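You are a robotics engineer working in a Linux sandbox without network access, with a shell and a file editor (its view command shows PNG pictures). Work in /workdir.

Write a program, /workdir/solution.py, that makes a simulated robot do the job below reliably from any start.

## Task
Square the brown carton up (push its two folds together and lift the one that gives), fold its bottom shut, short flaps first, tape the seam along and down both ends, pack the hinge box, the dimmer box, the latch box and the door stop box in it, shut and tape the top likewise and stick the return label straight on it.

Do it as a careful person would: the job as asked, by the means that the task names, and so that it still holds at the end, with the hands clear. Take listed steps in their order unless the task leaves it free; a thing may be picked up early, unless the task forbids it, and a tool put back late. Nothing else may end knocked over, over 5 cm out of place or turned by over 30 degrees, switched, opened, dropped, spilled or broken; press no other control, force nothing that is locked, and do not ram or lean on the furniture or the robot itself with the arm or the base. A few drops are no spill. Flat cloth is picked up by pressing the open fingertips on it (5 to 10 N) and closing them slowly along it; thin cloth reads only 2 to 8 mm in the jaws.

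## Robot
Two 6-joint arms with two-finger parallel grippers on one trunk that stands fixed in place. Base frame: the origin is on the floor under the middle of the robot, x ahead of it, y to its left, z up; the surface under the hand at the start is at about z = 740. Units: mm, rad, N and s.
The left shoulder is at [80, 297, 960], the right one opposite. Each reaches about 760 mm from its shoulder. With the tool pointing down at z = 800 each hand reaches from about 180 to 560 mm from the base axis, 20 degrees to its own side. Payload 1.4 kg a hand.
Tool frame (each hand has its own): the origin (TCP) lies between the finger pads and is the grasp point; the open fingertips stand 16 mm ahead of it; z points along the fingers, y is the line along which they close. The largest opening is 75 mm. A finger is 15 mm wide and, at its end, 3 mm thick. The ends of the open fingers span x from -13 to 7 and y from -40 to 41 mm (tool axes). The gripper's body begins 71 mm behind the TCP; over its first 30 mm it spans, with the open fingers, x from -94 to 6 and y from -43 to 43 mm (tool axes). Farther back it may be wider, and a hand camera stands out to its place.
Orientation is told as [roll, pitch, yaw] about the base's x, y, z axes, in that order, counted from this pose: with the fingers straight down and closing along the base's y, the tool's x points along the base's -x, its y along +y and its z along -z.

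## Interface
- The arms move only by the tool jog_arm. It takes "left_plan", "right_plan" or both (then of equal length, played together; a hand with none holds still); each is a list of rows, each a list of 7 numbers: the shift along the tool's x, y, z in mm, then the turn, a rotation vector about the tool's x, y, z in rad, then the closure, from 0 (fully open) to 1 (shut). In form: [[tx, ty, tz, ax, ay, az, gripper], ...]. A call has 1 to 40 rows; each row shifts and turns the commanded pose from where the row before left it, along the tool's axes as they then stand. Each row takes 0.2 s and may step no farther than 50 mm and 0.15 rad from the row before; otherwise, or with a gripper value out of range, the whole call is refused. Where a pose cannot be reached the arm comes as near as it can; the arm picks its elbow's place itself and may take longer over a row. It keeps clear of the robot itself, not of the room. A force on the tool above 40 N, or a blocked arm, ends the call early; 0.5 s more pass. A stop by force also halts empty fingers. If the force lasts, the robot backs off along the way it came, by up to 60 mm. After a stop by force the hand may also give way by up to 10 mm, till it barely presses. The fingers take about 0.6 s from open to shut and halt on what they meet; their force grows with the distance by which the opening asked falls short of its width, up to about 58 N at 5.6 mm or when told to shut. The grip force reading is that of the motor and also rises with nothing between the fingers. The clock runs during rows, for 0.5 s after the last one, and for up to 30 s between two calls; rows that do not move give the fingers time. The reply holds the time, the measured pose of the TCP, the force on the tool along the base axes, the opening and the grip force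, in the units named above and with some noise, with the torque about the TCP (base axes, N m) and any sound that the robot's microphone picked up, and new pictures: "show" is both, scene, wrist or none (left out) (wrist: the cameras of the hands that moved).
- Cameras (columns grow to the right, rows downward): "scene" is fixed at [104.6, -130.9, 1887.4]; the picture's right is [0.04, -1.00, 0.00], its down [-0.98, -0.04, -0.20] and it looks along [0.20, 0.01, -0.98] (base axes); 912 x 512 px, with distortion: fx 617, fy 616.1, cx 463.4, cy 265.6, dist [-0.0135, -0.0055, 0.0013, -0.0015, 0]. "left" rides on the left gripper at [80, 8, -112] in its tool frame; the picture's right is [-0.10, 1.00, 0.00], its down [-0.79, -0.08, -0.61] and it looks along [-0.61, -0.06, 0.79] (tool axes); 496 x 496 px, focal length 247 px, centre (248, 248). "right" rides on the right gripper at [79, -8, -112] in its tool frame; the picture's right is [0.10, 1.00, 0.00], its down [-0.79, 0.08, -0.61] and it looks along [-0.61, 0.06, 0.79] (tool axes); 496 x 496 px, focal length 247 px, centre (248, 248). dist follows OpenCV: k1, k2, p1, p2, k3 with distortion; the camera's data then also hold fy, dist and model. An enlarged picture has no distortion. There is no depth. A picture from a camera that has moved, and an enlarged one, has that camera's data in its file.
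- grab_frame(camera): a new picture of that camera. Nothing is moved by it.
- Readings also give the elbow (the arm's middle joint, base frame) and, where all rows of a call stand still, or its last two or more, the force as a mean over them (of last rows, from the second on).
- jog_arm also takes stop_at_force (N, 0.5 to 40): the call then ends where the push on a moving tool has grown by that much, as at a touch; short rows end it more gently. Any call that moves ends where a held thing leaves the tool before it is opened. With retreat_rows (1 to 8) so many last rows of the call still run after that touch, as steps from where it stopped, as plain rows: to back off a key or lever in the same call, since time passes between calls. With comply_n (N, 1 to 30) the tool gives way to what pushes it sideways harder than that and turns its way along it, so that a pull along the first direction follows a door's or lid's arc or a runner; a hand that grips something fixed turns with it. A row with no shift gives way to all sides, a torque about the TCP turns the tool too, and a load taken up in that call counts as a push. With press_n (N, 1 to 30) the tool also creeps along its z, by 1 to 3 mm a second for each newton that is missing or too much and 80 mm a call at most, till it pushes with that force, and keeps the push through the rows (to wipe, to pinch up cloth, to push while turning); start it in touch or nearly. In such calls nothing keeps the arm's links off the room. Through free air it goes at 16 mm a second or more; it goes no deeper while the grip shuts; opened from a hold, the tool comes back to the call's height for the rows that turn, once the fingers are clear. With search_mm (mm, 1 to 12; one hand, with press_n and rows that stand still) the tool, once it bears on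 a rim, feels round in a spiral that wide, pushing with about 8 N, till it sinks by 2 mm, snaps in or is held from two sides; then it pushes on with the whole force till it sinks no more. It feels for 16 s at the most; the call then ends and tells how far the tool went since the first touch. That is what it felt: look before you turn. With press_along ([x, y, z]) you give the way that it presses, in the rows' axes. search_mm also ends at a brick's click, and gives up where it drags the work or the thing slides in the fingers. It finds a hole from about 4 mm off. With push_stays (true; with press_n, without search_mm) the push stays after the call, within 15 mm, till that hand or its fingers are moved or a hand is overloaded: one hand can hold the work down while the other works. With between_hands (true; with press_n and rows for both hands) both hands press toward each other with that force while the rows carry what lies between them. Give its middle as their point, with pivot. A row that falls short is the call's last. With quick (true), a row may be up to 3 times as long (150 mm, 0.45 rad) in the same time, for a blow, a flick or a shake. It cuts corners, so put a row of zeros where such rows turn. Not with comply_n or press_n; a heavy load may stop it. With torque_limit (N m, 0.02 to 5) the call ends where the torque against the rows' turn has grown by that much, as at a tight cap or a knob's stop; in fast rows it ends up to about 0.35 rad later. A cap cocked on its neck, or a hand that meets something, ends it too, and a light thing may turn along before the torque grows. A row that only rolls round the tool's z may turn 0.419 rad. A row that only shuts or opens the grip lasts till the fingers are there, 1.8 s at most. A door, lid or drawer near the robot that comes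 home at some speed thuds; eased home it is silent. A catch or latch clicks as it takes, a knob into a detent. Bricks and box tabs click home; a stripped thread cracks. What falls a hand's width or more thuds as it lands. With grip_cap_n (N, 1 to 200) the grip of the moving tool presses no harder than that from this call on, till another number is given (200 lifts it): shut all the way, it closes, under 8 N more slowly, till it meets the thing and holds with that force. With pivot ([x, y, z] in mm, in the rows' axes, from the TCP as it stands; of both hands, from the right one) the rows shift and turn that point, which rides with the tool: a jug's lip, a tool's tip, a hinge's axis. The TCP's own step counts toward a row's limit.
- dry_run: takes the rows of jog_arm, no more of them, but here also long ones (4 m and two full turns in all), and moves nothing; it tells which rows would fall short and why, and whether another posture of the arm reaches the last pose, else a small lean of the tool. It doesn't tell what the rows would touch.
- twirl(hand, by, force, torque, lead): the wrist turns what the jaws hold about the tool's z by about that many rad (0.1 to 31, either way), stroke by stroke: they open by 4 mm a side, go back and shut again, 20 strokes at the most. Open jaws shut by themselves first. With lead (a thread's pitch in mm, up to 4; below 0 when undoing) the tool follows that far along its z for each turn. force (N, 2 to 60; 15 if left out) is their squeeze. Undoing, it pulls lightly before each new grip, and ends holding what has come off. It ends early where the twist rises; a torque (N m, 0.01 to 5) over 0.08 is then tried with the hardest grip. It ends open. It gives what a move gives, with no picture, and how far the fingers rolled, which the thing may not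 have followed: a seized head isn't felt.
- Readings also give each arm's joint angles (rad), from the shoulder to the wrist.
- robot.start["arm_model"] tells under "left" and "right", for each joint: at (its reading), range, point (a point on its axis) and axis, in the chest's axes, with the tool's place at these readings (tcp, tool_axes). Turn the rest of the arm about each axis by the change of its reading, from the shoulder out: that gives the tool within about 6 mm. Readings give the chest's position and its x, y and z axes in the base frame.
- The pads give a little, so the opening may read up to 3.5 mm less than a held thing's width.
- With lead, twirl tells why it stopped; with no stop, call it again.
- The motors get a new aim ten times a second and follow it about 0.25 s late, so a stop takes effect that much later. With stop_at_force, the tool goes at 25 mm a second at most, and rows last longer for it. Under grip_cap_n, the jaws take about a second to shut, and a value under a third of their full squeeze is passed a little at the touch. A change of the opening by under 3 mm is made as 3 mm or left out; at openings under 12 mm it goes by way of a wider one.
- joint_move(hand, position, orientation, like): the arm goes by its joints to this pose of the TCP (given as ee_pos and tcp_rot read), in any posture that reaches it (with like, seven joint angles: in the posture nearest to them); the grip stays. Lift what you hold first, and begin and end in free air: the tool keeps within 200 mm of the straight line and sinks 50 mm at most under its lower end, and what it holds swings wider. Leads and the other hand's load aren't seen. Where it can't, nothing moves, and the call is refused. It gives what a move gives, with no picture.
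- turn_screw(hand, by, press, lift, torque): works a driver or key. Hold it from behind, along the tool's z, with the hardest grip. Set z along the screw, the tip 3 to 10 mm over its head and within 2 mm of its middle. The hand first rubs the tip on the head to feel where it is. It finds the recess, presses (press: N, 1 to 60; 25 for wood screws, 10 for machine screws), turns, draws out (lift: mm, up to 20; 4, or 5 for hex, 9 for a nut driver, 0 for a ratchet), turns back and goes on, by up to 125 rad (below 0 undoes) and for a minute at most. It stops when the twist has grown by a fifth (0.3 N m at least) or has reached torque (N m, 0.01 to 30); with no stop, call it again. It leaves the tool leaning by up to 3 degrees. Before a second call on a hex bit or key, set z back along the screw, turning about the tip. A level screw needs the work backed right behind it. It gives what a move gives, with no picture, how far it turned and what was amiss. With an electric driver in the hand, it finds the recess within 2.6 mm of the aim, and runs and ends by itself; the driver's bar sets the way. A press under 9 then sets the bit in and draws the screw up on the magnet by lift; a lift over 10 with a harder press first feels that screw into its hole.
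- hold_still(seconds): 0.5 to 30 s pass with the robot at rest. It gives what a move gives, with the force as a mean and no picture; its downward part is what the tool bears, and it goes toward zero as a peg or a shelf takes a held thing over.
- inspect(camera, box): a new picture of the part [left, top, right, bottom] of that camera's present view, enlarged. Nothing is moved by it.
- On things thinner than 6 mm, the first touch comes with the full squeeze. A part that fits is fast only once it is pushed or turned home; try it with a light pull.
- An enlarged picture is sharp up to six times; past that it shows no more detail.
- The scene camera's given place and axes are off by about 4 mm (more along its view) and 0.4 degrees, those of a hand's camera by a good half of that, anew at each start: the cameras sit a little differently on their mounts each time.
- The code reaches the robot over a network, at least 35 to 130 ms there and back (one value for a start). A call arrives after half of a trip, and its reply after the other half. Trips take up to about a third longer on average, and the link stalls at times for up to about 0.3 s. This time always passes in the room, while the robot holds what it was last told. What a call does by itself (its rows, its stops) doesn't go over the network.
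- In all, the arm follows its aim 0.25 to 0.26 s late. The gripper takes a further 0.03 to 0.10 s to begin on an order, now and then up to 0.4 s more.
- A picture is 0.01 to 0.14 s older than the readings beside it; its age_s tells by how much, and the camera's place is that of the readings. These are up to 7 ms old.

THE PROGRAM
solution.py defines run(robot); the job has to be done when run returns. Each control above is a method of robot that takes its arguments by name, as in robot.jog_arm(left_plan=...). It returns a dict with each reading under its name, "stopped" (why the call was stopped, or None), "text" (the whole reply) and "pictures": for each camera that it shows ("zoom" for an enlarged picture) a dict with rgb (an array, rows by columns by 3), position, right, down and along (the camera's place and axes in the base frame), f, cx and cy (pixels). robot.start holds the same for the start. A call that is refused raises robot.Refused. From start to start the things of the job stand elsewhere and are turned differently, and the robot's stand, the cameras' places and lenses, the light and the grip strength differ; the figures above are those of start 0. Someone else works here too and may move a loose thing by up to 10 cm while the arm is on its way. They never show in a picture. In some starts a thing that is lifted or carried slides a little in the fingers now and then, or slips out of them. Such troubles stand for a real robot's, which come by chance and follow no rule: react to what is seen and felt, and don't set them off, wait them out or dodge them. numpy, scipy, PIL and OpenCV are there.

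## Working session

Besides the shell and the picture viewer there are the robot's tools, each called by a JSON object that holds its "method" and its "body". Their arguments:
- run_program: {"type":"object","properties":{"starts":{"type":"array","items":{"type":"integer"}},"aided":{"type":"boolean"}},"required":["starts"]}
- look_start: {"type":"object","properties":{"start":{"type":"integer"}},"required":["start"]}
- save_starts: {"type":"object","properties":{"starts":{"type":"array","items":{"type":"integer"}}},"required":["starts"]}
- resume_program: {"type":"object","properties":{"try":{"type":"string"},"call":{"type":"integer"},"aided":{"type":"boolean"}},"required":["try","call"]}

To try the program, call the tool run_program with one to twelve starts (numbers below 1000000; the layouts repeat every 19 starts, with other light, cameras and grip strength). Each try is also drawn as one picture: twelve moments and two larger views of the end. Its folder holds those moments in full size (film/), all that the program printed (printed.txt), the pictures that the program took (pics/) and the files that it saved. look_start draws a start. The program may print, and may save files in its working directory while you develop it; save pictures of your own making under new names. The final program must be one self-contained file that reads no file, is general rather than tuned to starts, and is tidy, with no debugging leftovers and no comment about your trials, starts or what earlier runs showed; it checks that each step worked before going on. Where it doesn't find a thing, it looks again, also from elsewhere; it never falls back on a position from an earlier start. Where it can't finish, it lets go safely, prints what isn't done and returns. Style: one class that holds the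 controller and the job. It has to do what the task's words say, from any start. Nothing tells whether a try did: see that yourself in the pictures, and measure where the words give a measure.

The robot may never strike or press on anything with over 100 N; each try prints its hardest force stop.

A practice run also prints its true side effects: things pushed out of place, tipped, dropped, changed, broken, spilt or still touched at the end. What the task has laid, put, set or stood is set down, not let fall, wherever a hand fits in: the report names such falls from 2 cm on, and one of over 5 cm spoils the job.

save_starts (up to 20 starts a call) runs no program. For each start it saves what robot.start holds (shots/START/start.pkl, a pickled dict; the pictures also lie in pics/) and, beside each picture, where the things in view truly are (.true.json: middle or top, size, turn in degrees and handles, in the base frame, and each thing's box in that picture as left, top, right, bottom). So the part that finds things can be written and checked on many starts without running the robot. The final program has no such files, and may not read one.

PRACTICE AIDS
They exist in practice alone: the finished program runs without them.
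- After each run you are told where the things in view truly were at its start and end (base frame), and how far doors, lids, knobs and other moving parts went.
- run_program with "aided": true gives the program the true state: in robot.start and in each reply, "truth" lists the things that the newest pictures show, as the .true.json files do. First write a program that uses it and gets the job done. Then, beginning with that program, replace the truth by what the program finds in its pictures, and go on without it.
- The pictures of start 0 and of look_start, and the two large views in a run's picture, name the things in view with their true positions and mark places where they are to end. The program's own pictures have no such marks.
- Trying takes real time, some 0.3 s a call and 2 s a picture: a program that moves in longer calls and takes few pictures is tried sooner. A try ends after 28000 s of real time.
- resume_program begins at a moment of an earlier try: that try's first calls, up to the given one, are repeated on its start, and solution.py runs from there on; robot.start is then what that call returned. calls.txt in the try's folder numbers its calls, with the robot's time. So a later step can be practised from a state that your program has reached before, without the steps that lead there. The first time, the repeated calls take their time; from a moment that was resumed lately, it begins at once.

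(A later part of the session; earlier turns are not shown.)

{"method": "run_program", "body": {"starts": [19,20,21,22,23,24,25,26,27,28], "aided": true}}

```text
start 19: the program ran to its end; ended at 1160 s after 911 calls; force stops 0; side effects: none; picture: runs/087_start19/film.png
truly, at the start (base frame, mm): brown carton middle [248.0, 116.0, 742.0], turned -84.0 degrees; hinge box middle [212.0, 306.0, 754.0], turned -147.0 degrees; brown carton inside top [204.0, 111.0, 828.0], turned -84.0 degrees; dimmer box middle [343.0, 360.0, 759.0], turned -47.0 degrees; latch box middle [533.0, 53.0, 756.0], turned 119.0 degrees; door stop box middle [477.0, 191.0, 757.0], turned -150.0 degrees; return label middle [315.0, -545.0, 815.0], turned -67.0 degrees; brown carton back wall middle [266.0, -53.0, 752.0], turned to 178.0 degrees (shut 90.0, open 0.0); brown carton back top flap middle [359.0, -44.0, 752.0], turned to 0.0 degrees (shut 90.0, open 0.0); brown carton back bottom flap middle [172.0, -63.0, 752.0], turned to 0.0 degrees (shut 90.0, open 0.0); brown carton left wall middle [244.0, 151.0, 749.0], turned to 2.0 degrees (shut 90.0, open 0.0); brown carton left top flap middle [334.0, 160.0, 749.0], turned to 0.0 degrees (shut 90.0, open 0.0); brown carton front top flap middle [341.0, 125.0, 742.0], turned to 0.0 degrees (shut 90.0, open 0.0); brown carton front bottom flap middle [155.0, 106.0, 742.0], turned to 0.0 degrees (shut 90.0, open 0.0); brown carton left bottom flap middle [155.0, 141.0, 749.0], turned to 0.0 degrees (shut 90.0, open 0.0); red tape gun middle [380.0, -359.0, 769.0], turned 3.0 degrees
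truly, at the end (base frame, mm): brown carton middle [453.0, 60.0, 792.0], turned 5.0 degrees; return label middle [468.0, -68.0, 845.0], turned -85.0 degrees; red tape gun middle [390.0, -363.0, 769.0], turned 3.0 degrees; brown carton back top flap middle [467.0, -70.0, 843.0], turned to 90.2 degrees (shut 90.0, open 0.0); brown carton left top flap middle [383.0, -33.0, 839.0], turned to 89.9 degrees (shut 90.0, open 0.0); brown carton back wall middle [470.0, -113.0, 792.0], turned to 90.8 degrees (shut 90.0, open 0.0); brown carton front top flap middle [457.0, 17.0, 843.0], turned to 90.0 degrees (shut 90.0, open 0.0); brown carton left wall middle [340.0, -37.0, 792.0], turned to 89.2 degrees (shut 90.0, open 0.0); brown carton right top flap middle [540.0, -20.0, 839.0], turned to 89.9 degrees (shut 90.0, open 0.0); label feeder middle [339.0, -535.0, 777.0], turned -67.0 degrees; brown carton right wall middle [583.0, -16.0, 792.0], turned to 89.2 degrees (shut 90.0, open 0.0)
truly, parts that move: brown carton back wall turns from 90 (shut) to 0 (open) degrees: 178 at the start, 45 to 178 on the way, 90.8 at the end; brown carton back top flap turns from 90 (shut) to 0 (open) degrees: 0 at the start, -17.2 to 90.3 on the way, 90.2 at the end; brown carton back bottom flap turns from 90 (shut) to 0 (open) degrees: 0 at the start, -21.8 to 90.3 on the way, 90 at the end; brown carton left wall turns from 90 (shut) to 0 (open) degrees: 2 at the start, 2 to 135 on the way, 89.2 at the end; brown carton left top flap turns from 90 (shut) to 0 (open) degrees: 0 at the start, -0.8 to 127.9 on the way, 89.9 at the end; brown carton front top flap turns from 90 (shut) to 0 (open) degrees: 0 at the start, -15.8 to 90.3 on the way, 90 at the end; brown carton front bottom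 flap turns from 90 (shut) to 0 (open) degrees: 0 at the start, -24.6 to 90.3 on the way, 90 at the end; brown carton left bottom flap turns from 90 (shut) to 0 (open) degrees: 0 at the start, 0 to 143.2 on the way, 89.7 at the end
  gun moved 9.2 #394
  [724] STOP stopped in row 7 (right hand): the held thing left the tool; the commanded pose is now the
  [726] the gun slipped out
While taking the tape gun, the gun slipped out.
  gun moved 14.7 #731
  gun moved 10.8 #848
DONE label #911

start 20: the program ran to its end; ended at 1119 s after 844 calls; force stops 0; side effects: none; picture: runs/087_start20/film.png
truly, at the start (base frame, mm): brown carton middle [363.0, 109.0, 742.0], turned -73.0 degrees; hinge box middle [378.0, 297.0, 754.0], turned -175.0 degrees; brown carton inside top [320.0, 96.0, 828.0], turned -73.0 degrees; dimmer box middle [314.0, 411.0, 759.0], turned 138.0 degrees; latch box middle [612.0, 282.0, 756.0], turned -78.0 degrees; door stop box middle [457.0, 453.0, 757.0], turned -34.0 degrees; return label middle [436.0, -440.0, 815.0], turned -78.0 degrees; brown carton back bottom flap middle [322.0, -81.0, 752.0], turned to 0.0 degrees (shut 90.0, open 0.0); brown carton front bottom flap middle [273.0, 82.0, 742.0], turned to 0.0 degrees (shut 90.0, open 0.0); brown carton left bottom flap middle [267.0, 117.0, 749.0], turned to 0.0 degrees (shut 90.0, open 0.0); brown carton back wall middle [412.0, -54.0, 752.0], turned to 178.0 degrees (shut 90.0, open 0.0); brown carton left wall middle [353.0, 142.0, 749.0], turned to 2.0 degrees (shut 90.0, open 0.0); brown carton back top flap middle [502.0, -28.0, 752.0], turned to 0.0 degrees (shut 90.0, open 0.0); brown carton front top flap middle [453.0, 135.0, 742.0], turned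 to 0.0 degrees (shut 90.0, open 0.0); brown carton left top flap middle [439.0, 168.0, 749.0], turned to 0.0 degrees (shut 90.0, open 0.0); red tape gun middle [504.0, -230.0, 769.0], turned 4.0 degrees
truly, at the end (base frame, mm): brown carton middle [438.0, 73.0, 792.0], turned 8.0 degrees; return label middle [454.0, -55.0, 845.0], turned -82.0 degrees; brown carton back top flap middle [458.0, -56.0, 843.0], turned to 90.2 degrees (shut 90.0, open 0.0); brown carton left top flap middle [373.0, -23.0, 839.0], turned to 90.0 degrees (shut 90.0, open 0.0); brown carton back wall middle [464.0, -99.0, 792.0], turned to 90.8 degrees (shut 90.0, open 0.0); brown carton left wall middle [331.0, -30.0, 792.0], turned to 89.2 degrees (shut 90.0, open 0.0); red tape gun middle [508.0, -230.0, 769.0], turned 4.0 degrees; brown carton front top flap middle [444.0, 30.0, 843.0], turned to 90.2 degrees (shut 90.0, open 0.0); label feeder middle [462.0, -435.0, 777.0], turned -78.0 degrees; brown carton right top flap middle [529.0, -3.0, 839.0], turned to 90.0 degrees (shut 90.0, open 0.0); brown carton left bottom flap middle [373.0, -23.0, 745.0], turned to 89.7 degrees (shut 90.0, open 0.0); brown carton back bottom flap middle [458.0, -56.0, 742.0], turned to 90.0 degrees (shut 90.0, open 0.0); brown carton right wall middle [572.0, 4.0, 792.0], turned to 89.2 degrees (shut 90.0, open 0.0)
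truly, parts that move: brown carton back bottom flap turns from 90 (shut) to 0 (open) degrees: 0 at the start, -17.2 to 90.3 on the way, 90 at the end; brown carton front bottom flap turns from 90 (shut) to 0 (open) degrees: 0 at the start, -25 to 90.3 on the way, 90 at the end; brown carton left bottom flap turns from 90 (shut) to 0 (open) degrees: 0 at the start, 0 to 140.2 on the way, 89.7 at the end; brown carton back wall turns from 90 (shut) to 0 (open) degrees: 178 at the start, 45 to 178 on the way, 90.8 at the end; brown carton left wall turns from 90 (shut) to 0 (open) degrees: 2 at the start, 2 to 135 on the way, 89.2 at the end; brown carton back top flap turns from 90 (shut) to 0 (open) degrees: 0 at the start, -17.2 to 90.3 on the way, 90.2 at the end; brown carton front top flap turns from 90 (shut) to 0 (open) degrees: 0 at the start, -15.5 to 90.3 on the way, 90.2 at the end; brown carton left top flap turns from 90 (shut) to 0 (open) degrees: 0 at the start, -1 to 126.8 on the way, 90 at the end
  gun moved 9.2 #119
  gun moved 8.2 #299
  dimmer box moved 70.1 #375
DONE label #844

start 21: the program ran to its end; ended at 1072 s after 795 calls; force stops 0; side effects: none; picture: runs/087_start21/film.png
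truly, at the start (base frame, mm): hinge box middle [350.0, 395.0, 754.0], turned 94.0 degrees; brown carton inside top [479.0, 269.0, 828.0], turned -93.0 degrees; dimmer box middle [431.0, 543.0, 759.0], turned 0.0 degrees; latch box middle [685.0, 471.0, 756.0], turned -144.0 degrees; door stop box middle [557.0, 472.0, 757.0], turned -9.0 degrees; return label middle [524.0, -342.0, 815.0], turned -77.0 degrees; brown carton right bottom flap middle [423.0, 67.0, 745.0], turned to -0.0 degrees (shut 90.0, open 0.0); brown carton back bottom flap middle [421.0, 102.0, 752.0], turned to 0.0 degrees (shut 90.0, open 0.0); brown carton right wall middle [513.0, 62.0, 745.0], turned to 2.0 degrees (shut 90.0, open 0.0); brown carton back wall middle [515.0, 97.0, 752.0], turned to 178.0 degrees (shut 90.0, open 0.0); brown carton front bottom flap middle [430.0, 272.0, 742.0], turned to 0.0 degrees (shut 90.0, open 0.0); red tape gun middle [519.0, -145.0, 769.0], turned 7.0 degrees; brown carton left bottom flap middle [436.0, 307.0, 749.0], turned to 0.0 degrees (shut 90.0, open 0.0); brown carton right top flap middle [603.0, 58.0, 745.0], turned to -0.0 degrees (shut 90.0, open 0.0); brown carton back top flap middle [609.0, 93.0, 752.0], turned to 0.0 degrees (shut 90.0, open 0.0); brown carton left wall middle [525.0, 302.0, 749.0], turned to 2.0 degrees (shut 90.0, open 0.0)
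truly, at the end (base frame, mm): brown carton middle [454.0, 110.0, 792.0], turned 11.0 degrees; return label middle [480.0, -19.0, 845.0], turned -78.0 degrees; brown carton front top flap middle [462.0, 67.0, 843.0], turned to 90.2 degrees (shut 90.0, open 0.0); label feeder middle [549.0, -336.0, 777.0], turned -77.0 degrees; brown carton back top flap middle [481.0, -18.0, 843.0], turned to 90.2 degrees (shut 90.0, open 0.0); brown carton left top flap middle [394.0, 10.0, 839.0], turned to 90.0 degrees (shut 90.0, open 0.0); brown carton back wall middle [489.0, -60.0, 792.0], turned to 90.8 degrees (shut 90.0, open 0.0); red tape gun middle [523.0, -145.0, 769.0], turned 7.0 degrees; brown carton left wall middle [352.0, 1.0, 792.0], turned to 89.2 degrees (shut 90.0, open 0.0); brown carton back bottom flap middle [481.0, -18.0, 742.0], turned to 90.0 degrees (shut 90.0, open 0.0)
truly, parts that move: brown carton right bottom flap turns from 90 (shut) to 0 (open) degrees: -0 at the start, -0.7 to 129.1 on the way, 89.7 at the end; brown carton back bottom flap turns from 90 (shut) to 0 (open) degrees: 0 at the start, -17.3 to 90.3 on the way, 90 at the end; brown carton right wall turns from 90 (shut) to 0 (open) degrees: 2 at the start, 2 to 135 on the way, 89.2 at the end; brown carton back wall turns from 90 (shut) to 0 (open) degrees: 178 at the start, 45 to 178 on the way, 90.8 at the end; brown carton front bottom flap turns from 90 (shut) to 0 (open) degrees: 0 at the start, -31.9 to 90.3 on the way, 90 at the end; brown carton left bottom flap turns from 90 (shut) to 0 (open) degrees: 0 at the start, -0.4 to 144.5 on the way, 89.7 at the end; brown carton right top flap turns from 90 (shut) to 0 (open) degrees: -0 at the start, -1.3 to 128 on the way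, 90 at the end; brown carton back top flap turns from 90 (shut) to 0 (open) degrees: 0 at the start, -23.1 to 90.3 on the way, 90.2 at the end
# right the near flap [32, -62, 0] 3 (0.0s)
  hinge box moved 20.8 #448
  dimmer box moved 18.1 #525
DONE label #795

start 22: the program ran to its end; ended at 1159 s after 834 calls; force stops 0; side effects: none; picture: runs/087_start22/film.png
truly, at the start (base frame, mm): brown carton middle [454.0, 94.0, 742.0], turned -91.0 degrees; hinge box middle [422.0, 362.0, 754.0], turned 162.0 degrees; brown carton inside top [410.0, 95.0, 828.0], turned -91.0 degrees; dimmer box middle [612.0, 295.0, 759.0], turned -5.0 degrees; latch box middle [541.0, 393.0, 756.0], turned 92.0 degrees; door stop box middle [653.0, 150.0, 757.0], turned -8.0 degrees; return label middle [547.0, -432.0, 815.0], turned -91.0 degrees; brown carton back bottom flap middle [358.0, -74.0, 752.0], turned to 0.0 degrees (shut 90.0, open 0.0); brown carton back wall middle [452.0, -75.0, 752.0], turned to 178.0 degrees (shut 90.0, open 0.0); brown carton front bottom flap middle [360.0, 96.0, 742.0], turned to 0.0 degrees (shut 90.0, open 0.0); brown carton left bottom flap middle [365.0, 131.0, 749.0], turned to 0.0 degrees (shut 90.0, open 0.0); brown carton left wall middle [455.0, 130.0, 749.0], turned to 2.0 degrees (shut 90.0, open 0.0); brown carton back top flap middle [545.0, -77.0, 752.0], turned to 0.0 degrees (shut 90.0, open 0.0); red tape gun middle [467.0, -297.0, 769.0], turned 1.0 degrees; brown carton front top flap middle [548.0, 93.0, 742.0], turned to 0.0 degrees (shut 90.0, open 0.0); brown carton left top flap middle [545.0, 128.0, 749.0], turned to 0.0 degrees (shut 90.0, open 0.0)
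truly, at the end (base frame, mm): brown carton middle [455.0, 53.0, 792.0], turned 4.0 degrees; dimmer box middle [405.0, 3.0, 766.0], turned -176.0 degrees; return label middle [467.0, -78.0, 845.0], turned -86.0 degrees; brown carton back top flap middle [467.0, -77.0, 843.0], turned to 90.2 degrees (shut 90.0, open 0.0); brown carton left top flap middle [384.0, -38.0, 839.0], turned to 89.9 degrees (shut 90.0, open 0.0); brown carton back wall middle [470.0, -120.0, 792.0], turned to 90.9 degrees (shut 90.0, open 0.0); red tape gun middle [474.0, -297.0, 769.0], turned 2.0 degrees; brown carton front top flap middle [458.0, 10.0, 843.0], turned to 90.1 degrees (shut 90.0, open 0.0); brown carton left wall middle [341.0, -42.0, 792.0], turned to 89.1 degrees (shut 90.0, open 0.0); brown carton right top flap middle [541.0, -28.0, 839.0], turned to 89.9 degrees (shut 90.0, open 0.0); label feeder middle [573.0, -432.0, 777.0], turned -91.0 degrees; brown carton right wall middle [584.0, -25.0, 792.0], turned to 89.1 degrees (shut 90.0, open 0.0)
truly, parts that move: brown carton back bottom flap turns from 90 (shut) to 0 (open) degrees: 0 at the start, -16 to 90.3 on the way, 90 at the end; brown carton back wall turns from 90 (shut) to 0 (open) degrees: 178 at the start, 45 to 178 on the way, 90.9 at the end; brown carton front bottom flap turns from 90 (shut) to 0 (open) degrees: 0 at the start, -25.8 to 90.3 on the way, 90 at the end; brown carton left bottom flap turns from 90 (shut) to 0 (open) degrees: 0 at the start, -0.2 to 142.6 on the way, 89.7 at the end; brown carton left wall turns from 90 (shut) to 0 (open) degrees: 2 at the start, 2 to 135 on the way, 89.1 at the end; brown carton back top flap turns from 90 (shut) to 0 (open) degrees: 0 at the start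, -18.2 to 90.3 on the way, 90.2 at the end; brown carton front top flap turns from 90 (shut) to 0 (open) degrees: 0 at the start, -15.6 to 90.3 on the way, 90.1 at the end; brown carton left top flap turns from 90 (shut) to 0 (open) degrees: 0 at the start, -0.7 to 127.9 on the way, 89.9 at the end
  door stop box moved 55.7 #525
DONE label #834

start 23: the program ran to its end; ended at 1049 s after 812 calls; force stops 0; side effects: none; picture: runs/087_start23/film.png
truly, at the start (base frame, mm): brown carton middle [481.0, 206.0, 742.0], turned -85.0 degrees; hinge box middle [323.0, 444.0, 754.0], turned -68.0 degrees; brown carton inside top [437.0, 202.0, 828.0], turned -85.0 degrees; dimmer box middle [431.0, 485.0, 759.0], turned -105.0 degrees; latch box middle [632.0, 495.0, 756.0], turned 91.0 degrees; door stop box middle [661.0, 351.0, 757.0], turned -172.0 degrees; return label middle [631.0, -307.0, 815.0], turned -85.0 degrees; brown carton back bottom flap middle [404.0, 28.0, 752.0], turned to 0.0 degrees (shut 90.0, open 0.0); brown carton back wall middle [497.0, 37.0, 752.0], turned to 178.0 degrees (shut 90.0, open 0.0); brown carton front bottom flap middle [388.0, 197.0, 742.0], turned to 0.0 degrees (shut 90.0, open 0.0); brown carton left bottom flap middle [388.0, 232.0, 749.0], turned to 0.0 degrees (shut 90.0, open 0.0); red tape gun middle [537.0, -182.0, 769.0], turned 7.0 degrees; brown carton back top flap middle [591.0, 46.0, 752.0], turned to 0.0 degrees (shut 90.0, open 0.0); brown carton left wall middle [478.0, 241.0, 749.0], turned to 2.0 degrees (shut 90.0, open 0.0); brown carton front top flap middle [574.0, 215.0, 742.0], turned to 0.0 degrees (shut 90.0, open 0.0)
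truly, at the end (base frame, mm): brown carton middle [461.0, 63.0, 792.0], turned 11.0 degrees; return label middle [485.0, -63.0, 845.0], turned -79.0 degrees; brown carton left top flap middle [400.0, -36.0, 839.0], turned to 89.9 degrees (shut 90.0, open 0.0); brown carton back top flap middle [487.0, -65.0, 843.0], turned to 90.2 degrees (shut 90.0, open 0.0); brown carton back wall middle [495.0, -107.0, 792.0], turned to 90.9 degrees (shut 90.0, open 0.0); brown carton left wall middle [358.0, -45.0, 792.0], turned to 89.1 degrees (shut 90.0, open 0.0); red tape gun middle [537.0, -182.0, 769.0], turned 7.0 degrees; brown carton front top flap middle [469.0, 20.0, 843.0], turned to 90.2 degrees (shut 90.0, open 0.0); brown carton left bottom flap middle [400.0, -36.0, 745.0], turned to 89.7 degrees (shut 90.0, open 0.0); brown carton right top flap middle [555.0, -8.0, 839.0], turned to 89.9 degrees (shut 90.0, open 0.0); label feeder middle [656.0, -305.0, 777.0], turned -85.0 degrees; brown carton right wall middle [598.0, 0.0, 792.0], turned to 89.1 degrees (shut 90.0, open 0.0)
truly, parts that move: brown carton back bottom flap turns from 90 (shut) to 0 (open) degrees: 0 at the start, -15.7 to 90.3 on the way, 90 at the end; brown carton back wall turns from 90 (shut) to 0 (open) degrees: 178 at the start, 45.3 to 178 on the way, 90.9 at the end; brown carton front bottom flap turns from 90 (shut) to 0 (open) degrees: 0 at the start, -23.1 to 90.3 on the way, 90 at the end; brown carton left bottom flap turns from 90 (shut) to 0 (open) degrees: 0 at the start, 0 to 134.2 on the way, 89.7 at the end; brown carton back top flap turns from 90 (shut) to 0 (open) degrees: 0 at the start, -23.1 to 90.3 on the way, 90.2 at the end; brown carton left wall turns from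 90 (shut) to 0 (open) degrees: 2 at the start, 2 to 134.7 on the way, 89.1 at the end; brown carton front top flap turns from 90 (shut) to 0 (open) degrees: 0 at the start, -15.1 to 90.3 on the way, 90.2 at the end; brown carton left top flap turns from 90 (shut) to 0 (open) degrees: 0 at the start, -0.6 to 128.4 on the way, 89.9 at the end
  hinge box moved 70.5 #371
DONE label #812

start 24: the program ran to its end; ended at 612 s after 445 calls; force stops 0; side effects: returns back top is still touched; picture: runs/087_start24/film.png
truly, at the start (base frame, mm): brown carton middle [474.0, 213.0, 742.0], turned -101.0 degrees; hinge box middle [397.0, 406.0, 754.0], turned 146.0 degrees; brown carton inside top [430.0, 221.0, 828.0], turned -101.0 degrees; dimmer box middle [590.0, 495.0, 759.0], turned -67.0 degrees; latch box middle [759.0, 445.0, 756.0], turned 168.0 degrees; door stop box middle [674.0, 348.0, 757.0], turned 130.0 degrees; return label middle [531.0, -358.0, 815.0], turned -101.0 degrees; brown carton back bottom flap middle [350.0, 64.0, 752.0], turned to 0.0 degrees (shut 90.0, open 0.0); brown carton left bottom flap middle [392.0, 264.0, 749.0], turned to 0.0 degrees (shut 90.0, open 0.0); brown carton front bottom flap middle [382.0, 230.0, 742.0], turned to 0.0 degrees (shut 90.0, open 0.0); brown carton back wall middle [442.0, 46.0, 752.0], turned to 178.0 degrees (shut 90.0, open 0.0); brown carton left wall middle [481.0, 247.0, 749.0], turned to 2.0 degrees (shut 90.0, open 0.0); brown carton back top flap middle [534.0, 28.0, 752.0], turned to 0.0 degrees (shut 90.0, open 0.0); brown carton left top flap middle [569.0, 230.0, 749.0], turned to 0.0 degrees (shut 90.0, open 0.0); brown carton front top flap middle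 [566.0, 195.0, 742.0], turned to 0.0 degrees (shut 90.0, open 0.0); red tape gun middle [512.0, -191.0, 769.0], turned -2.0 degrees
truly, at the end (base frame, mm): brown carton middle [388.0, 98.0, 823.0], turned -74.0 degrees; hinge box middle [397.0, 406.0, 754.0], turned 146.0 degrees; dimmer box middle [590.0, 495.0, 759.0], turned -67.0 degrees; latch box middle [759.0, 445.0, 756.0], turned 168.0 degrees; door stop box middle [674.0, 348.0, 757.0], turned 130.0 degrees; return label middle [531.0, -358.0, 815.0], turned -101.0 degrees; brown carton left top flap middle [245.0, 186.0, 862.0], turned to -0.0 degrees (shut 90.0, open 0.0); brown carton front top flap middle [355.0, 99.0, 911.0], turned to -2.7 degrees (shut 90.0, open 0.0); brown carton left wall middle [279.0, 186.0, 779.0], turned to 87.7 degrees (shut 90.0, open 0.0); brown carton right top flap middle [312.0, -46.0, 891.0], turned to 1.0 degrees (shut 90.0, open 0.0); red tape gun middle [411.0, -258.0, 769.0], turned 59.0 degrees; brown carton left bottom flap middle [310.0, 145.0, 741.0], turned to 89.7 degrees (shut 90.0, open 0.0); brown carton back top flap middle [201.0, 41.0, 850.0], turned to 0.3 degrees (shut 90.0, open 0.0); brown carton right wall middle [345.0, -47.0, 807.0], turned to 87.7 degrees (shut 90.0, open 0.0); brown carton front bottom flap middle [369.0, 85.0, 761.0], turned to 90.0 degrees (shut 90.0, open 0.0); brown carton back wall middle [236.0, 41.0, 763.0], turned to 92.3 degrees (shut 90.0, open 0.0)
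truly, parts that move: brown carton back bottom flap turns from 90 (shut) to 0 (open) degrees: 0 at the start, -17.4 to 90.3 on the way, 90.2 at the end; brown carton left bottom flap turns from 90 (shut) to 0 (open) degrees: 0 at the start, 0 to 141.9 on the way, 89.7 at the end; brown carton front bottom flap turns from 90 (shut) to 0 (open) degrees: 0 at the start, -24.4 to 90.3 on the way, 90 at the end; brown carton back wall turns from 90 (shut) to 0 (open) degrees: 178 at the start, 45 to 178 on the way, 92.3 at the end; brown carton left wall turns from 90 (shut) to 0 (open) degrees: 2 at the start, 2 to 135 on the way, 87.7 at the end; brown carton back top flap turns from 90 (shut) to 0 (open) degrees: 0 at the start, -0.6 to 4.5 on the way, 0.3 at the end; brown carton left top flap turns from 90 (shut) to 0 (open) degrees: 0 at the start, -0.1 to 0 on the way, -0 at the end; brown carton front top flap turns from 90 (shut) to 0 (open) degrees: 0 at the start, -15.7 to 4.4 on the way, -2.7 at the end
 carton #389 (405,85,18) sq90 sc17 err(105,-12,3,-2) (0,1,-3,0) (90,90,90,90) BAD35
While standing the carton up, the carton is not to be seen.
 carton #403 (405,85,18) sq90 sc19 err(106,-12,3,-2) (0,1,-3,0) (90,90,90,90) BAD35
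While standing the carton up, the carton is not to be seen.
 carton #417 (405,85,18) sq90 sc18 err(106,-12,3,-2) (0,1,-3,0) (90,90,90,90) BAD35
While standing the carton up, the carton is not to be seen.
 carton #431 (405,85,18) sq90 sc16 err(106,-12,3,-2) (0,1,-3,0) (90,90,90,90) BAD35
While standing the carton up, the carton is not to be seen.
 carton #445 (405,85,18) sq90 sc19 err(106,-12,3,-2) (0,1,-3,0) (90,90,90,90) BAD35
While standing the carton up, the carton is not to be seen.
FAILED in up #445 Failed('standing the carton up did not succeed') [('set_upright', 2167), ('repeat', 1279)]

start 25: the program ran to its end; ended at 1118 s after 827 calls; force stops 0; side effects: none; picture: runs/087_start25/film.png
truly, at the start (base frame, mm): brown carton middle [405.0, 155.0, 742.0], turned -93.0 degrees; hinge box middle [349.0, 374.0, 754.0], turned -88.0 degrees; brown carton inside top [361.0, 157.0, 828.0], turned -93.0 degrees; dimmer box middle [531.0, 391.0, 759.0], turned 120.0 degrees; latch box middle [664.0, 255.0, 756.0], turned -96.0 degrees; door stop box middle [622.0, 99.0, 757.0], turned -71.0 degrees; return label middle [459.0, -424.0, 815.0], turned -70.0 degrees; brown carton left bottom flap middle [317.0, 194.0, 749.0], turned to 0.0 degrees (shut 90.0, open 0.0); label feeder middle [484.0, -415.0, 777.0], turned -70.0 degrees; brown carton left wall middle [407.0, 190.0, 749.0], turned to 2.0 degrees (shut 90.0, open 0.0); brown carton front bottom flap middle [311.0, 159.0, 742.0], turned to 0.0 degrees (shut 90.0, open 0.0); brown carton left top flap middle [497.0, 186.0, 749.0], turned to 0.0 degrees (shut 90.0, open 0.0); red tape gun middle [459.0, -214.0, 769.0], turned -7.0 degrees; brown carton front top flap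 middle [499.0, 151.0, 742.0], turned to 0.0 degrees (shut 90.0, open 0.0); brown carton back bottom flap middle [304.0, -10.0, 752.0], turned to 0.0 degrees (shut 90.0, open 0.0); brown carton right bottom flap middle [306.0, -46.0, 745.0], turned to -0.0 degrees (shut 90.0, open 0.0)
truly, at the end (base frame, mm): brown carton middle [445.0, 68.0, 792.0], turned 8.0 degrees; return label middle [464.0, -61.0, 845.0], turned -81.0 degrees; brown carton front top flap middle [451.0, 25.0, 843.0], turned to 90.2 degrees (shut 90.0, open 0.0); red tape gun middle [463.0, -213.0, 769.0], turned -7.0 degrees; brown carton left top flap middle [381.0, -29.0, 839.0], turned to 90.0 degrees (shut 90.0, open 0.0); label feeder middle [484.0, -415.0, 777.0], turned -70.0 degrees; brown carton back top flap middle [466.0, -61.0, 843.0], turned to 90.2 degrees (shut 90.0, open 0.0); brown carton back wall middle [472.0, -104.0, 792.0], turned to 90.8 degrees (shut 90.0, open 0.0); brown carton left wall middle [338.0, -36.0, 792.0], turned to 89.2 degrees (shut 90.0, open 0.0); brown carton right top flap middle [536.0, -8.0, 839.0], turned to 90.0 degrees (shut 90.0, open 0.0); brown carton right wall middle [579.0, -1.0, 792.0], turned to 89.2 degrees (shut 90.0, open 0.0)
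truly, parts that move: brown carton left bottom flap turns from 90 (shut) to 0 (open) degrees: 0 at the start, 0 to 138.6 on the way, 89.7 at the end; brown carton left wall turns from 90 (shut) to 0 (open) degrees: 2 at the start, 2 to 135 on the way, 89.2 at the end; brown carton front bottom flap turns from 90 (shut) to 0 (open) degrees: 0 at the start, -24.1 to 90.3 on the way, 90 at the end; brown carton left top flap turns from 90 (shut) to 0 (open) degrees: 0 at the start, -0.5 to 127.8 on the way, 90 at the end; brown carton front top flap turns from 90 (shut) to 0 (open) degrees: 0 at the start, -16.4 to 90.3 on the way, 90.2 at the end; brown carton back bottom flap turns from 90 (shut) to 0 (open) degrees: 0 at the start, -16 to 90.3 on the way, 90 at the end; brown carton right bottom flap turns from 90 (shut) to 0 (open) degrees: -0 at the start, -0.3 to 135.4 on the way, 89.7 at the end; brown carton back wall turns from 90 (shut) to 0 (open) degrees: 178 at the start, 45 to 178 on the way, 90.8 at the end
  [126] STOP stopped in row 5 (right hand): the held thing left the tool; the commanded pose is now the
  [127] the gun slipped out
While moving the tape gun, the gun slipped out.
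  hinge box moved 15.4 #435
  hinge box moved 12.8 #563
DONE label #827

start 26: the program ran to its end; ended at 1210 s after 897 calls; force stops 0; side effects: none; picture: runs/087_start26/film.png
truly, at the start (base frame, mm): brown carton middle [448.0, 107.0, 742.0], turned -96.0 degrees; hinge box middle [356.0, 306.0, 754.0], turned 56.0 degrees; brown carton inside top [404.0, 112.0, 828.0], turned -96.0 degrees; dimmer box middle [448.0, 328.0, 759.0], turned -98.0 degrees; latch box middle [352.0, 422.0, 756.0], turned 41.0 degrees; door stop box middle [656.0, 370.0, 757.0], turned 70.0 degrees; return label middle [494.0, -426.0, 815.0], turned -96.0 degrees; brown carton back bottom flap middle [337.0, -52.0, 752.0], turned to 0.0 degrees (shut 90.0, open 0.0); brown carton back wall middle [431.0, -62.0, 752.0], turned to 178.0 degrees (shut 90.0, open 0.0); brown carton front bottom flap middle [355.0, 117.0, 742.0], turned to 0.0 degrees (shut 90.0, open 0.0); brown carton left bottom flap middle [363.0, 151.0, 749.0], turned to 0.0 degrees (shut 90.0, open 0.0); brown carton left wall middle [452.0, 142.0, 749.0], turned to 2.0 degrees (shut 90.0, open 0.0); brown carton back top flap middle [524.0, -72.0, 752.0], turned to 0.0 degrees (shut 90.0, open 0.0); brown carton front top flap middle [542.0, 97.0, 742.0], turned to 0.0 degrees (shut 90.0, open 0.0); red tape gun middle [426.0, -284.0, 769.0], turned -4.0 degrees; brown carton left top flap middle [541.0, 133.0, 749.0], turned to 0.0 degrees (shut 90.0, open 0.0)
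truly, at the end (base frame, mm): brown carton middle [451.0, 52.0, 792.0], turned 4.0 degrees; hinge box middle [404.0, -3.0, 761.0], turned -176.0 degrees; return label middle [463.0, -80.0, 845.0], turned -85.0 degrees; red tape gun middle [436.0, -284.0, 769.0], turned -3.0 degrees; brown carton back top flap middle [464.0, -78.0, 843.0], turned to 90.2 degrees (shut 90.0, open 0.0); brown carton left top flap middle [381.0, -40.0, 839.0], turned to 89.9 degrees (shut 90.0, open 0.0); brown carton back wall middle [467.0, -121.0, 792.0], turned to 90.8 degrees (shut 90.0, open 0.0); brown carton front top flap middle [455.0, 9.0, 843.0], turned to 90.2 degrees (shut 90.0, open 0.0); brown carton left wall middle [338.0, -44.0, 792.0], turned to 89.2 degrees (shut 90.0, open 0.0); label feeder middle [519.0, -428.0, 777.0], turned -96.0 degrees; brown carton right top flap middle [538.0, -29.0, 839.0], turned to 89.9 degrees (shut 90.0, open 0.0); brown carton right wall middle [581.0, -25.0, 792.0], turned to 89.2 degrees (shut 90.0, open 0.0)
truly, parts that move: brown carton back bottom flap turns from 90 (shut) to 0 (open) degrees: 0 at the start, -16.1 to 90.3 on the way, 90 at the end; brown carton back wall turns from 90 (shut) to 0 (open) degrees: 178 at the start, 45 to 178 on the way, 90.8 at the end; brown carton front bottom flap turns from 90 (shut) to 0 (open) degrees: 0 at the start, -25 to 90.3 on the way, 90 at the end; brown carton left bottom flap turns from 90 (shut) to 0 (open) degrees: 0 at the start, 0 to 141.6 on the way, 89.7 at the end; brown carton left wall turns from 90 (shut) to 0 (open) degrees: 2 at the start, 2 to 135 on the way, 89.2 at the end; brown carton back top flap turns from 90 (shut) to 0 (open) degrees: 0 at the start,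 -17.8 to 90.3 on the way, 90.2 at the end; brown carton front top flap turns from 90 (shut) to 0 (open) degrees: 0 at the start, -16.2 to 90.3 on the way, 90.2 at the end; brown carton left top flap turns from 90 (shut) to 0 (open) degrees: 0 at the start, -0.5 to 130.4 on the way, 89.9 at the end
  gun moved 11.9 #118
  [145] the carton was moved
While shutting and taping, the carton was moved.
  gun moved 9.4 #314
  [394] STOP stopped in row 7 (left hand): the held thing left the tool; the commanded pose is now the 
While packing, the left arm was stopped on its way.
  hinge box moved 164.5 #411
  search #449 hinge box True sc32 (-4,13,-63)
  hinge box moved 71.3 #449
  dimmer box moved 10.3 #455
  dimmer box moved 17.9 #482
  hinge box moved 63.1 #505
  [517] STOP stopped in row 6 (left hand): the held thing left the tool; the commanded pose is now the 
  [518] the hinge box slipped out
While packing, the hinge box slipped out.
  hinge box moved 9.7 #523
  door stop box moved 13.0 #559
  door stop box moved 9.7 #565
  gun moved 9.9 #832
DONE label #897

start 27: the program ran to its end; ended at 1012 s after 778 calls; force stops 0; side effects: none; picture: runs/087_start27/film.png
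truly, at the start (base frame, mm): brown carton middle [353.0, 120.0, 742.0], turned -89.0 degrees; hinge box middle [352.0, 436.0, 754.0], turned -103.0 degrees; brown carton inside top [308.0, 119.0, 828.0], turned -89.0 degrees; dimmer box middle [543.0, 418.0, 759.0], turned -9.0 degrees; latch box middle [405.0, 316.0, 756.0], turned 115.0 degrees; door stop box middle [550.0, 297.0, 757.0], turned -1.0 degrees; return label middle [464.0, -403.0, 815.0], turned -89.0 degrees; brown carton back bottom flap middle [262.0, -52.0, 752.0], turned to 0.0 degrees (shut 90.0, open 0.0); brown carton back wall middle [356.0, -50.0, 752.0], turned to 178.0 degrees (shut 90.0, open 0.0); brown carton right bottom flap middle [267.0, -87.0, 745.0], turned to -0.0 degrees (shut 90.0, open 0.0); brown carton front bottom flap middle [259.0, 118.0, 742.0], turned to 0.0 degrees (shut 90.0, open 0.0); brown carton right wall middle [357.0, -85.0, 745.0], turned to 2.0 degrees (shut 90.0, open 0.0); brown carton left bottom flap middle [262.0, 153.0, 749.0], turned to 0.0 degrees (shut 90.0, open 0.0); brown carton left wall middle [352.0, 155.0, 749.0], turned to 2.0 degrees (shut 90.0, open 0.0); brown carton back top flap middle [450.0, -48.0, 752.0], turned to 0.0 degrees (shut 90.0, open 0.0); brown carton right top flap middle [447.0, -83.0, 745.0], turned to -0.0 degrees (shut 90.0, open 0.0)
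truly, at the end (base frame, mm): brown carton middle [442.0, 57.0, 792.0], turned 6.0 degrees; return label middle [455.0, -75.0, 845.0], turned -84.0 degrees; brown carton left top flap middle [374.0, -37.0, 839.0], turned to 89.9 degrees (shut 90.0, open 0.0); brown carton back top flap middle [458.0, -73.0, 843.0], turned to 90.2 degrees (shut 90.0, open 0.0); brown carton left wall middle [331.0, -42.0, 792.0], turned to 89.1 degrees (shut 90.0, open 0.0); brown carton back wall middle [462.0, -116.0, 792.0], turned to 90.9 degrees (shut 90.0, open 0.0); red tape gun middle [382.0, -271.0, 769.0], turned 3.0 degrees; brown carton front top flap middle [447.0, 14.0, 843.0], turned to 90.2 degrees (shut 90.0, open 0.0); brown carton left bottom flap middle [374.0, -37.0, 745.0], turned to 89.7 degrees (shut 90.0, open 0.0); brown carton right top flap middle [530.0, -22.0, 839.0], turned to 89.9 degrees (shut 90.0, open 0.0); brown carton back bottom flap middle [458.0, -73.0, 742.0], turned to 90.0 degrees (shut 90.0, open 0.0); label feeder middle [490.0, -403.0, 777.0], turned -89.0 degrees; brown carton right wall middle [573.0, -18.0, 792.0], turned to 89.1 degrees (shut 90.0, open 0.0)
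truly, parts that move: brown carton back bottom flap turns from 90 (shut) to 0 (open) degrees: 0 at the start, -18.6 to 90.3 on the way, 90 at the end; brown carton back wall turns from 90 (shut) to 0 (open) degrees: 178 at the start, 45 to 178 on the way, 90.9 at the end; brown carton right bottom flap turns from 90 (shut) to 0 (open) degrees: -0 at the start, -0.5 to 126.7 on the way, 89.7 at the end; brown carton front bottom flap turns from 90 (shut) to 0 (open) degrees: 0 at the start, -22.5 to 90.3 on the way, 90 at the end; brown carton right wall turns from 90 (shut) to 0 (open) degrees: 2 at the start, 2 to 135 on the way, 89.1 at the end; brown carton left bottom flap turns from 90 (shut) to 0 (open) degrees: 0 at the start, 0 to 139.3 on the way, 89.7 at the end; brown carton left wall turns from 90 (shut) to 0 (open) degrees: 2 at the start, 2 to 135 on the way, 89.1 at the end; brown carton back top flap turns from 90 (shut) to 0 (open) degrees: 0 at the start, -17.4 to 90.3 on the way, 90.2 at the end
  held #486 dimmer box [-3.4 -0.3 -9.4  0.   0.4  0.5] 86.2
DONE label #778

start 28: the program ran to its end; ended at 339 s after 230 calls; force stops 0; side effects: none; picture: runs/087_start28/film.png
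truly, at the start (base frame, mm): brown carton middle [420.0, 145.0, 742.0], turned -73.0 degrees; hinge box middle [354.0, 449.0, 754.0], turned -154.0 degrees; brown carton inside top [378.0, 132.0, 828.0], turned -73.0 degrees; dimmer box middle [634.0, 457.0, 759.0], turned -34.0 degrees; latch box middle [480.0, 369.0, 756.0], turned -67.0 degrees; door stop box middle [673.0, 332.0, 757.0], turned -54.0 degrees; return label middle [523.0, -399.0, 815.0], turned -73.0 degrees; brown carton back bottom flap middle [380.0, -45.0, 752.0], turned to 0.0 degrees (shut 90.0, open 0.0); brown carton front bottom flap middle [330.0, 118.0, 742.0], turned to 0.0 degrees (shut 90.0, open 0.0); brown carton right bottom flap middle [393.0, -77.0, 745.0], turned to -0.0 degrees (shut 90.0, open 0.0); brown carton left bottom flap middle [324.0, 152.0, 749.0], turned to 0.0 degrees (shut 90.0, open 0.0); brown carton back wall middle [469.0, -18.0, 752.0], turned to 178.0 degrees (shut 90.0, open 0.0); brown carton right wall middle [480.0, -52.0, 745.0], turned to 2.0 degrees (shut 90.0, open 0.0); brown carton left wall middle [410.0, 178.0, 749.0], turned to 2.0 degrees (shut 90.0, open 0.0); brown carton back top flap middle [559.0, 9.0, 752.0], turned to 0.0 degrees (shut 90.0, open 0.0); brown carton front top flap middle [510.0, 172.0, 742.0], turned to 0.0 degrees (shut 90.0, open 0.0)
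truly, at the end (base frame, mm): brown carton middle [361.0, -15.0, 876.0], turned -69.0 degrees; hinge box middle [354.0, 449.0, 754.0], turned -154.0 degrees; brown carton inside top [442.0, 16.0, 921.0], turned -69.0 degrees; dimmer box middle [634.0, 457.0, 759.0], turned -34.0 degrees; latch box middle [480.0, 369.0, 756.0], turned -67.0 degrees; door stop box middle [673.0, 332.0, 757.0], turned -54.0 degrees; return label middle [523.0, -399.0, 815.0], turned -73.0 degrees; brown carton left bottom flap middle [412.0, 87.0, 933.0], turned to 77.4 degrees (shut 90.0, open 0.0); brown carton left wall middle [399.0, 127.0, 876.0], turned to 87.5 degrees (shut 90.0, open 0.0); brown carton front bottom flap middle [360.0, -16.0, 970.0], turned to -1.4 degrees (shut 90.0, open 0.0); brown carton right bottom flap middle [480.0, -80.0, 961.0], turned to 29.5 degrees (shut 90.0, open 0.0); brown carton back bottom flap middle [528.0, 42.0, 970.0], turned to -4.5 degrees (shut 90.0, open 0.0); brown carton left top flap middle [399.0, 127.0, 787.0], turned to -0.0 degrees (shut 90.0, open 0.0); red tape gun middle [414.0, -291.0, 769.0], turned 60.0 degrees; brown carton right wall middle [487.0, -101.0, 876.0], turned to 87.5 degrees (shut 90.0, open 0.0); brown carton back wall middle [525.0, 41.0, 876.0], turned to 92.5 degrees (shut 90.0, open 0.0)
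truly, parts that move: brown carton back bottom flap turns from 90 (shut) to 0 (open) degrees: 0 at the start, -16.4 to 2.2 on the way, -4.5 at the end; brown carton front bottom flap turns from 90 (shut) to 0 (open) degrees: 0 at the start, -1.6 to 0.3 on the way, -1.4 at the end; brown carton right bottom flap turns from 90 (shut) to 0 (open) degrees: -0 at the start, -0.3 to 56.2 on the way, 29.5 at the end; brown carton left bottom flap turns from 90 (shut) to 0 (open) degrees: 0 at the start, 0 to 144.5 on the way, 77.4 at the end; brown carton back wall turns from 90 (shut) to 0 (open) degrees: 178 at the start, 45 to 178 on the way, 92.5 at the end; brown carton right wall turns from 90 (shut) to 0 (open) degrees: 2 at the start, 2 to 135 on the way, 87.5 at the end; brown carton left wall turns from 90 (shut) to 0 (open) degrees: 2 at the start, 2 to 135 on the way, 87.5 at the end; brown carton back top flap turns from 90 (shut) to 0 (open) degrees: 0 at the start, 0 to 1.6 on the way, 0.9 at the end
  gun moved 8.3 #119
  [177] the right hand was held back
While shutting and taping, the right hand was held back.
  [178] STOP stopped in row 8 (right hand): the held thing left the tool; the commanded pose is now the
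  !! room right -16.0 call 195
While shutting and taping, out of reach.
  !! room right -16.0 call 209
While shutting and taping, out of reach.
  !! room right -16.0 call 223
While shutting and taping, out of reach.
FAILED in taped0 #230 Failed('shutting and taping did not succeed') [('repeat', 1279)]
```

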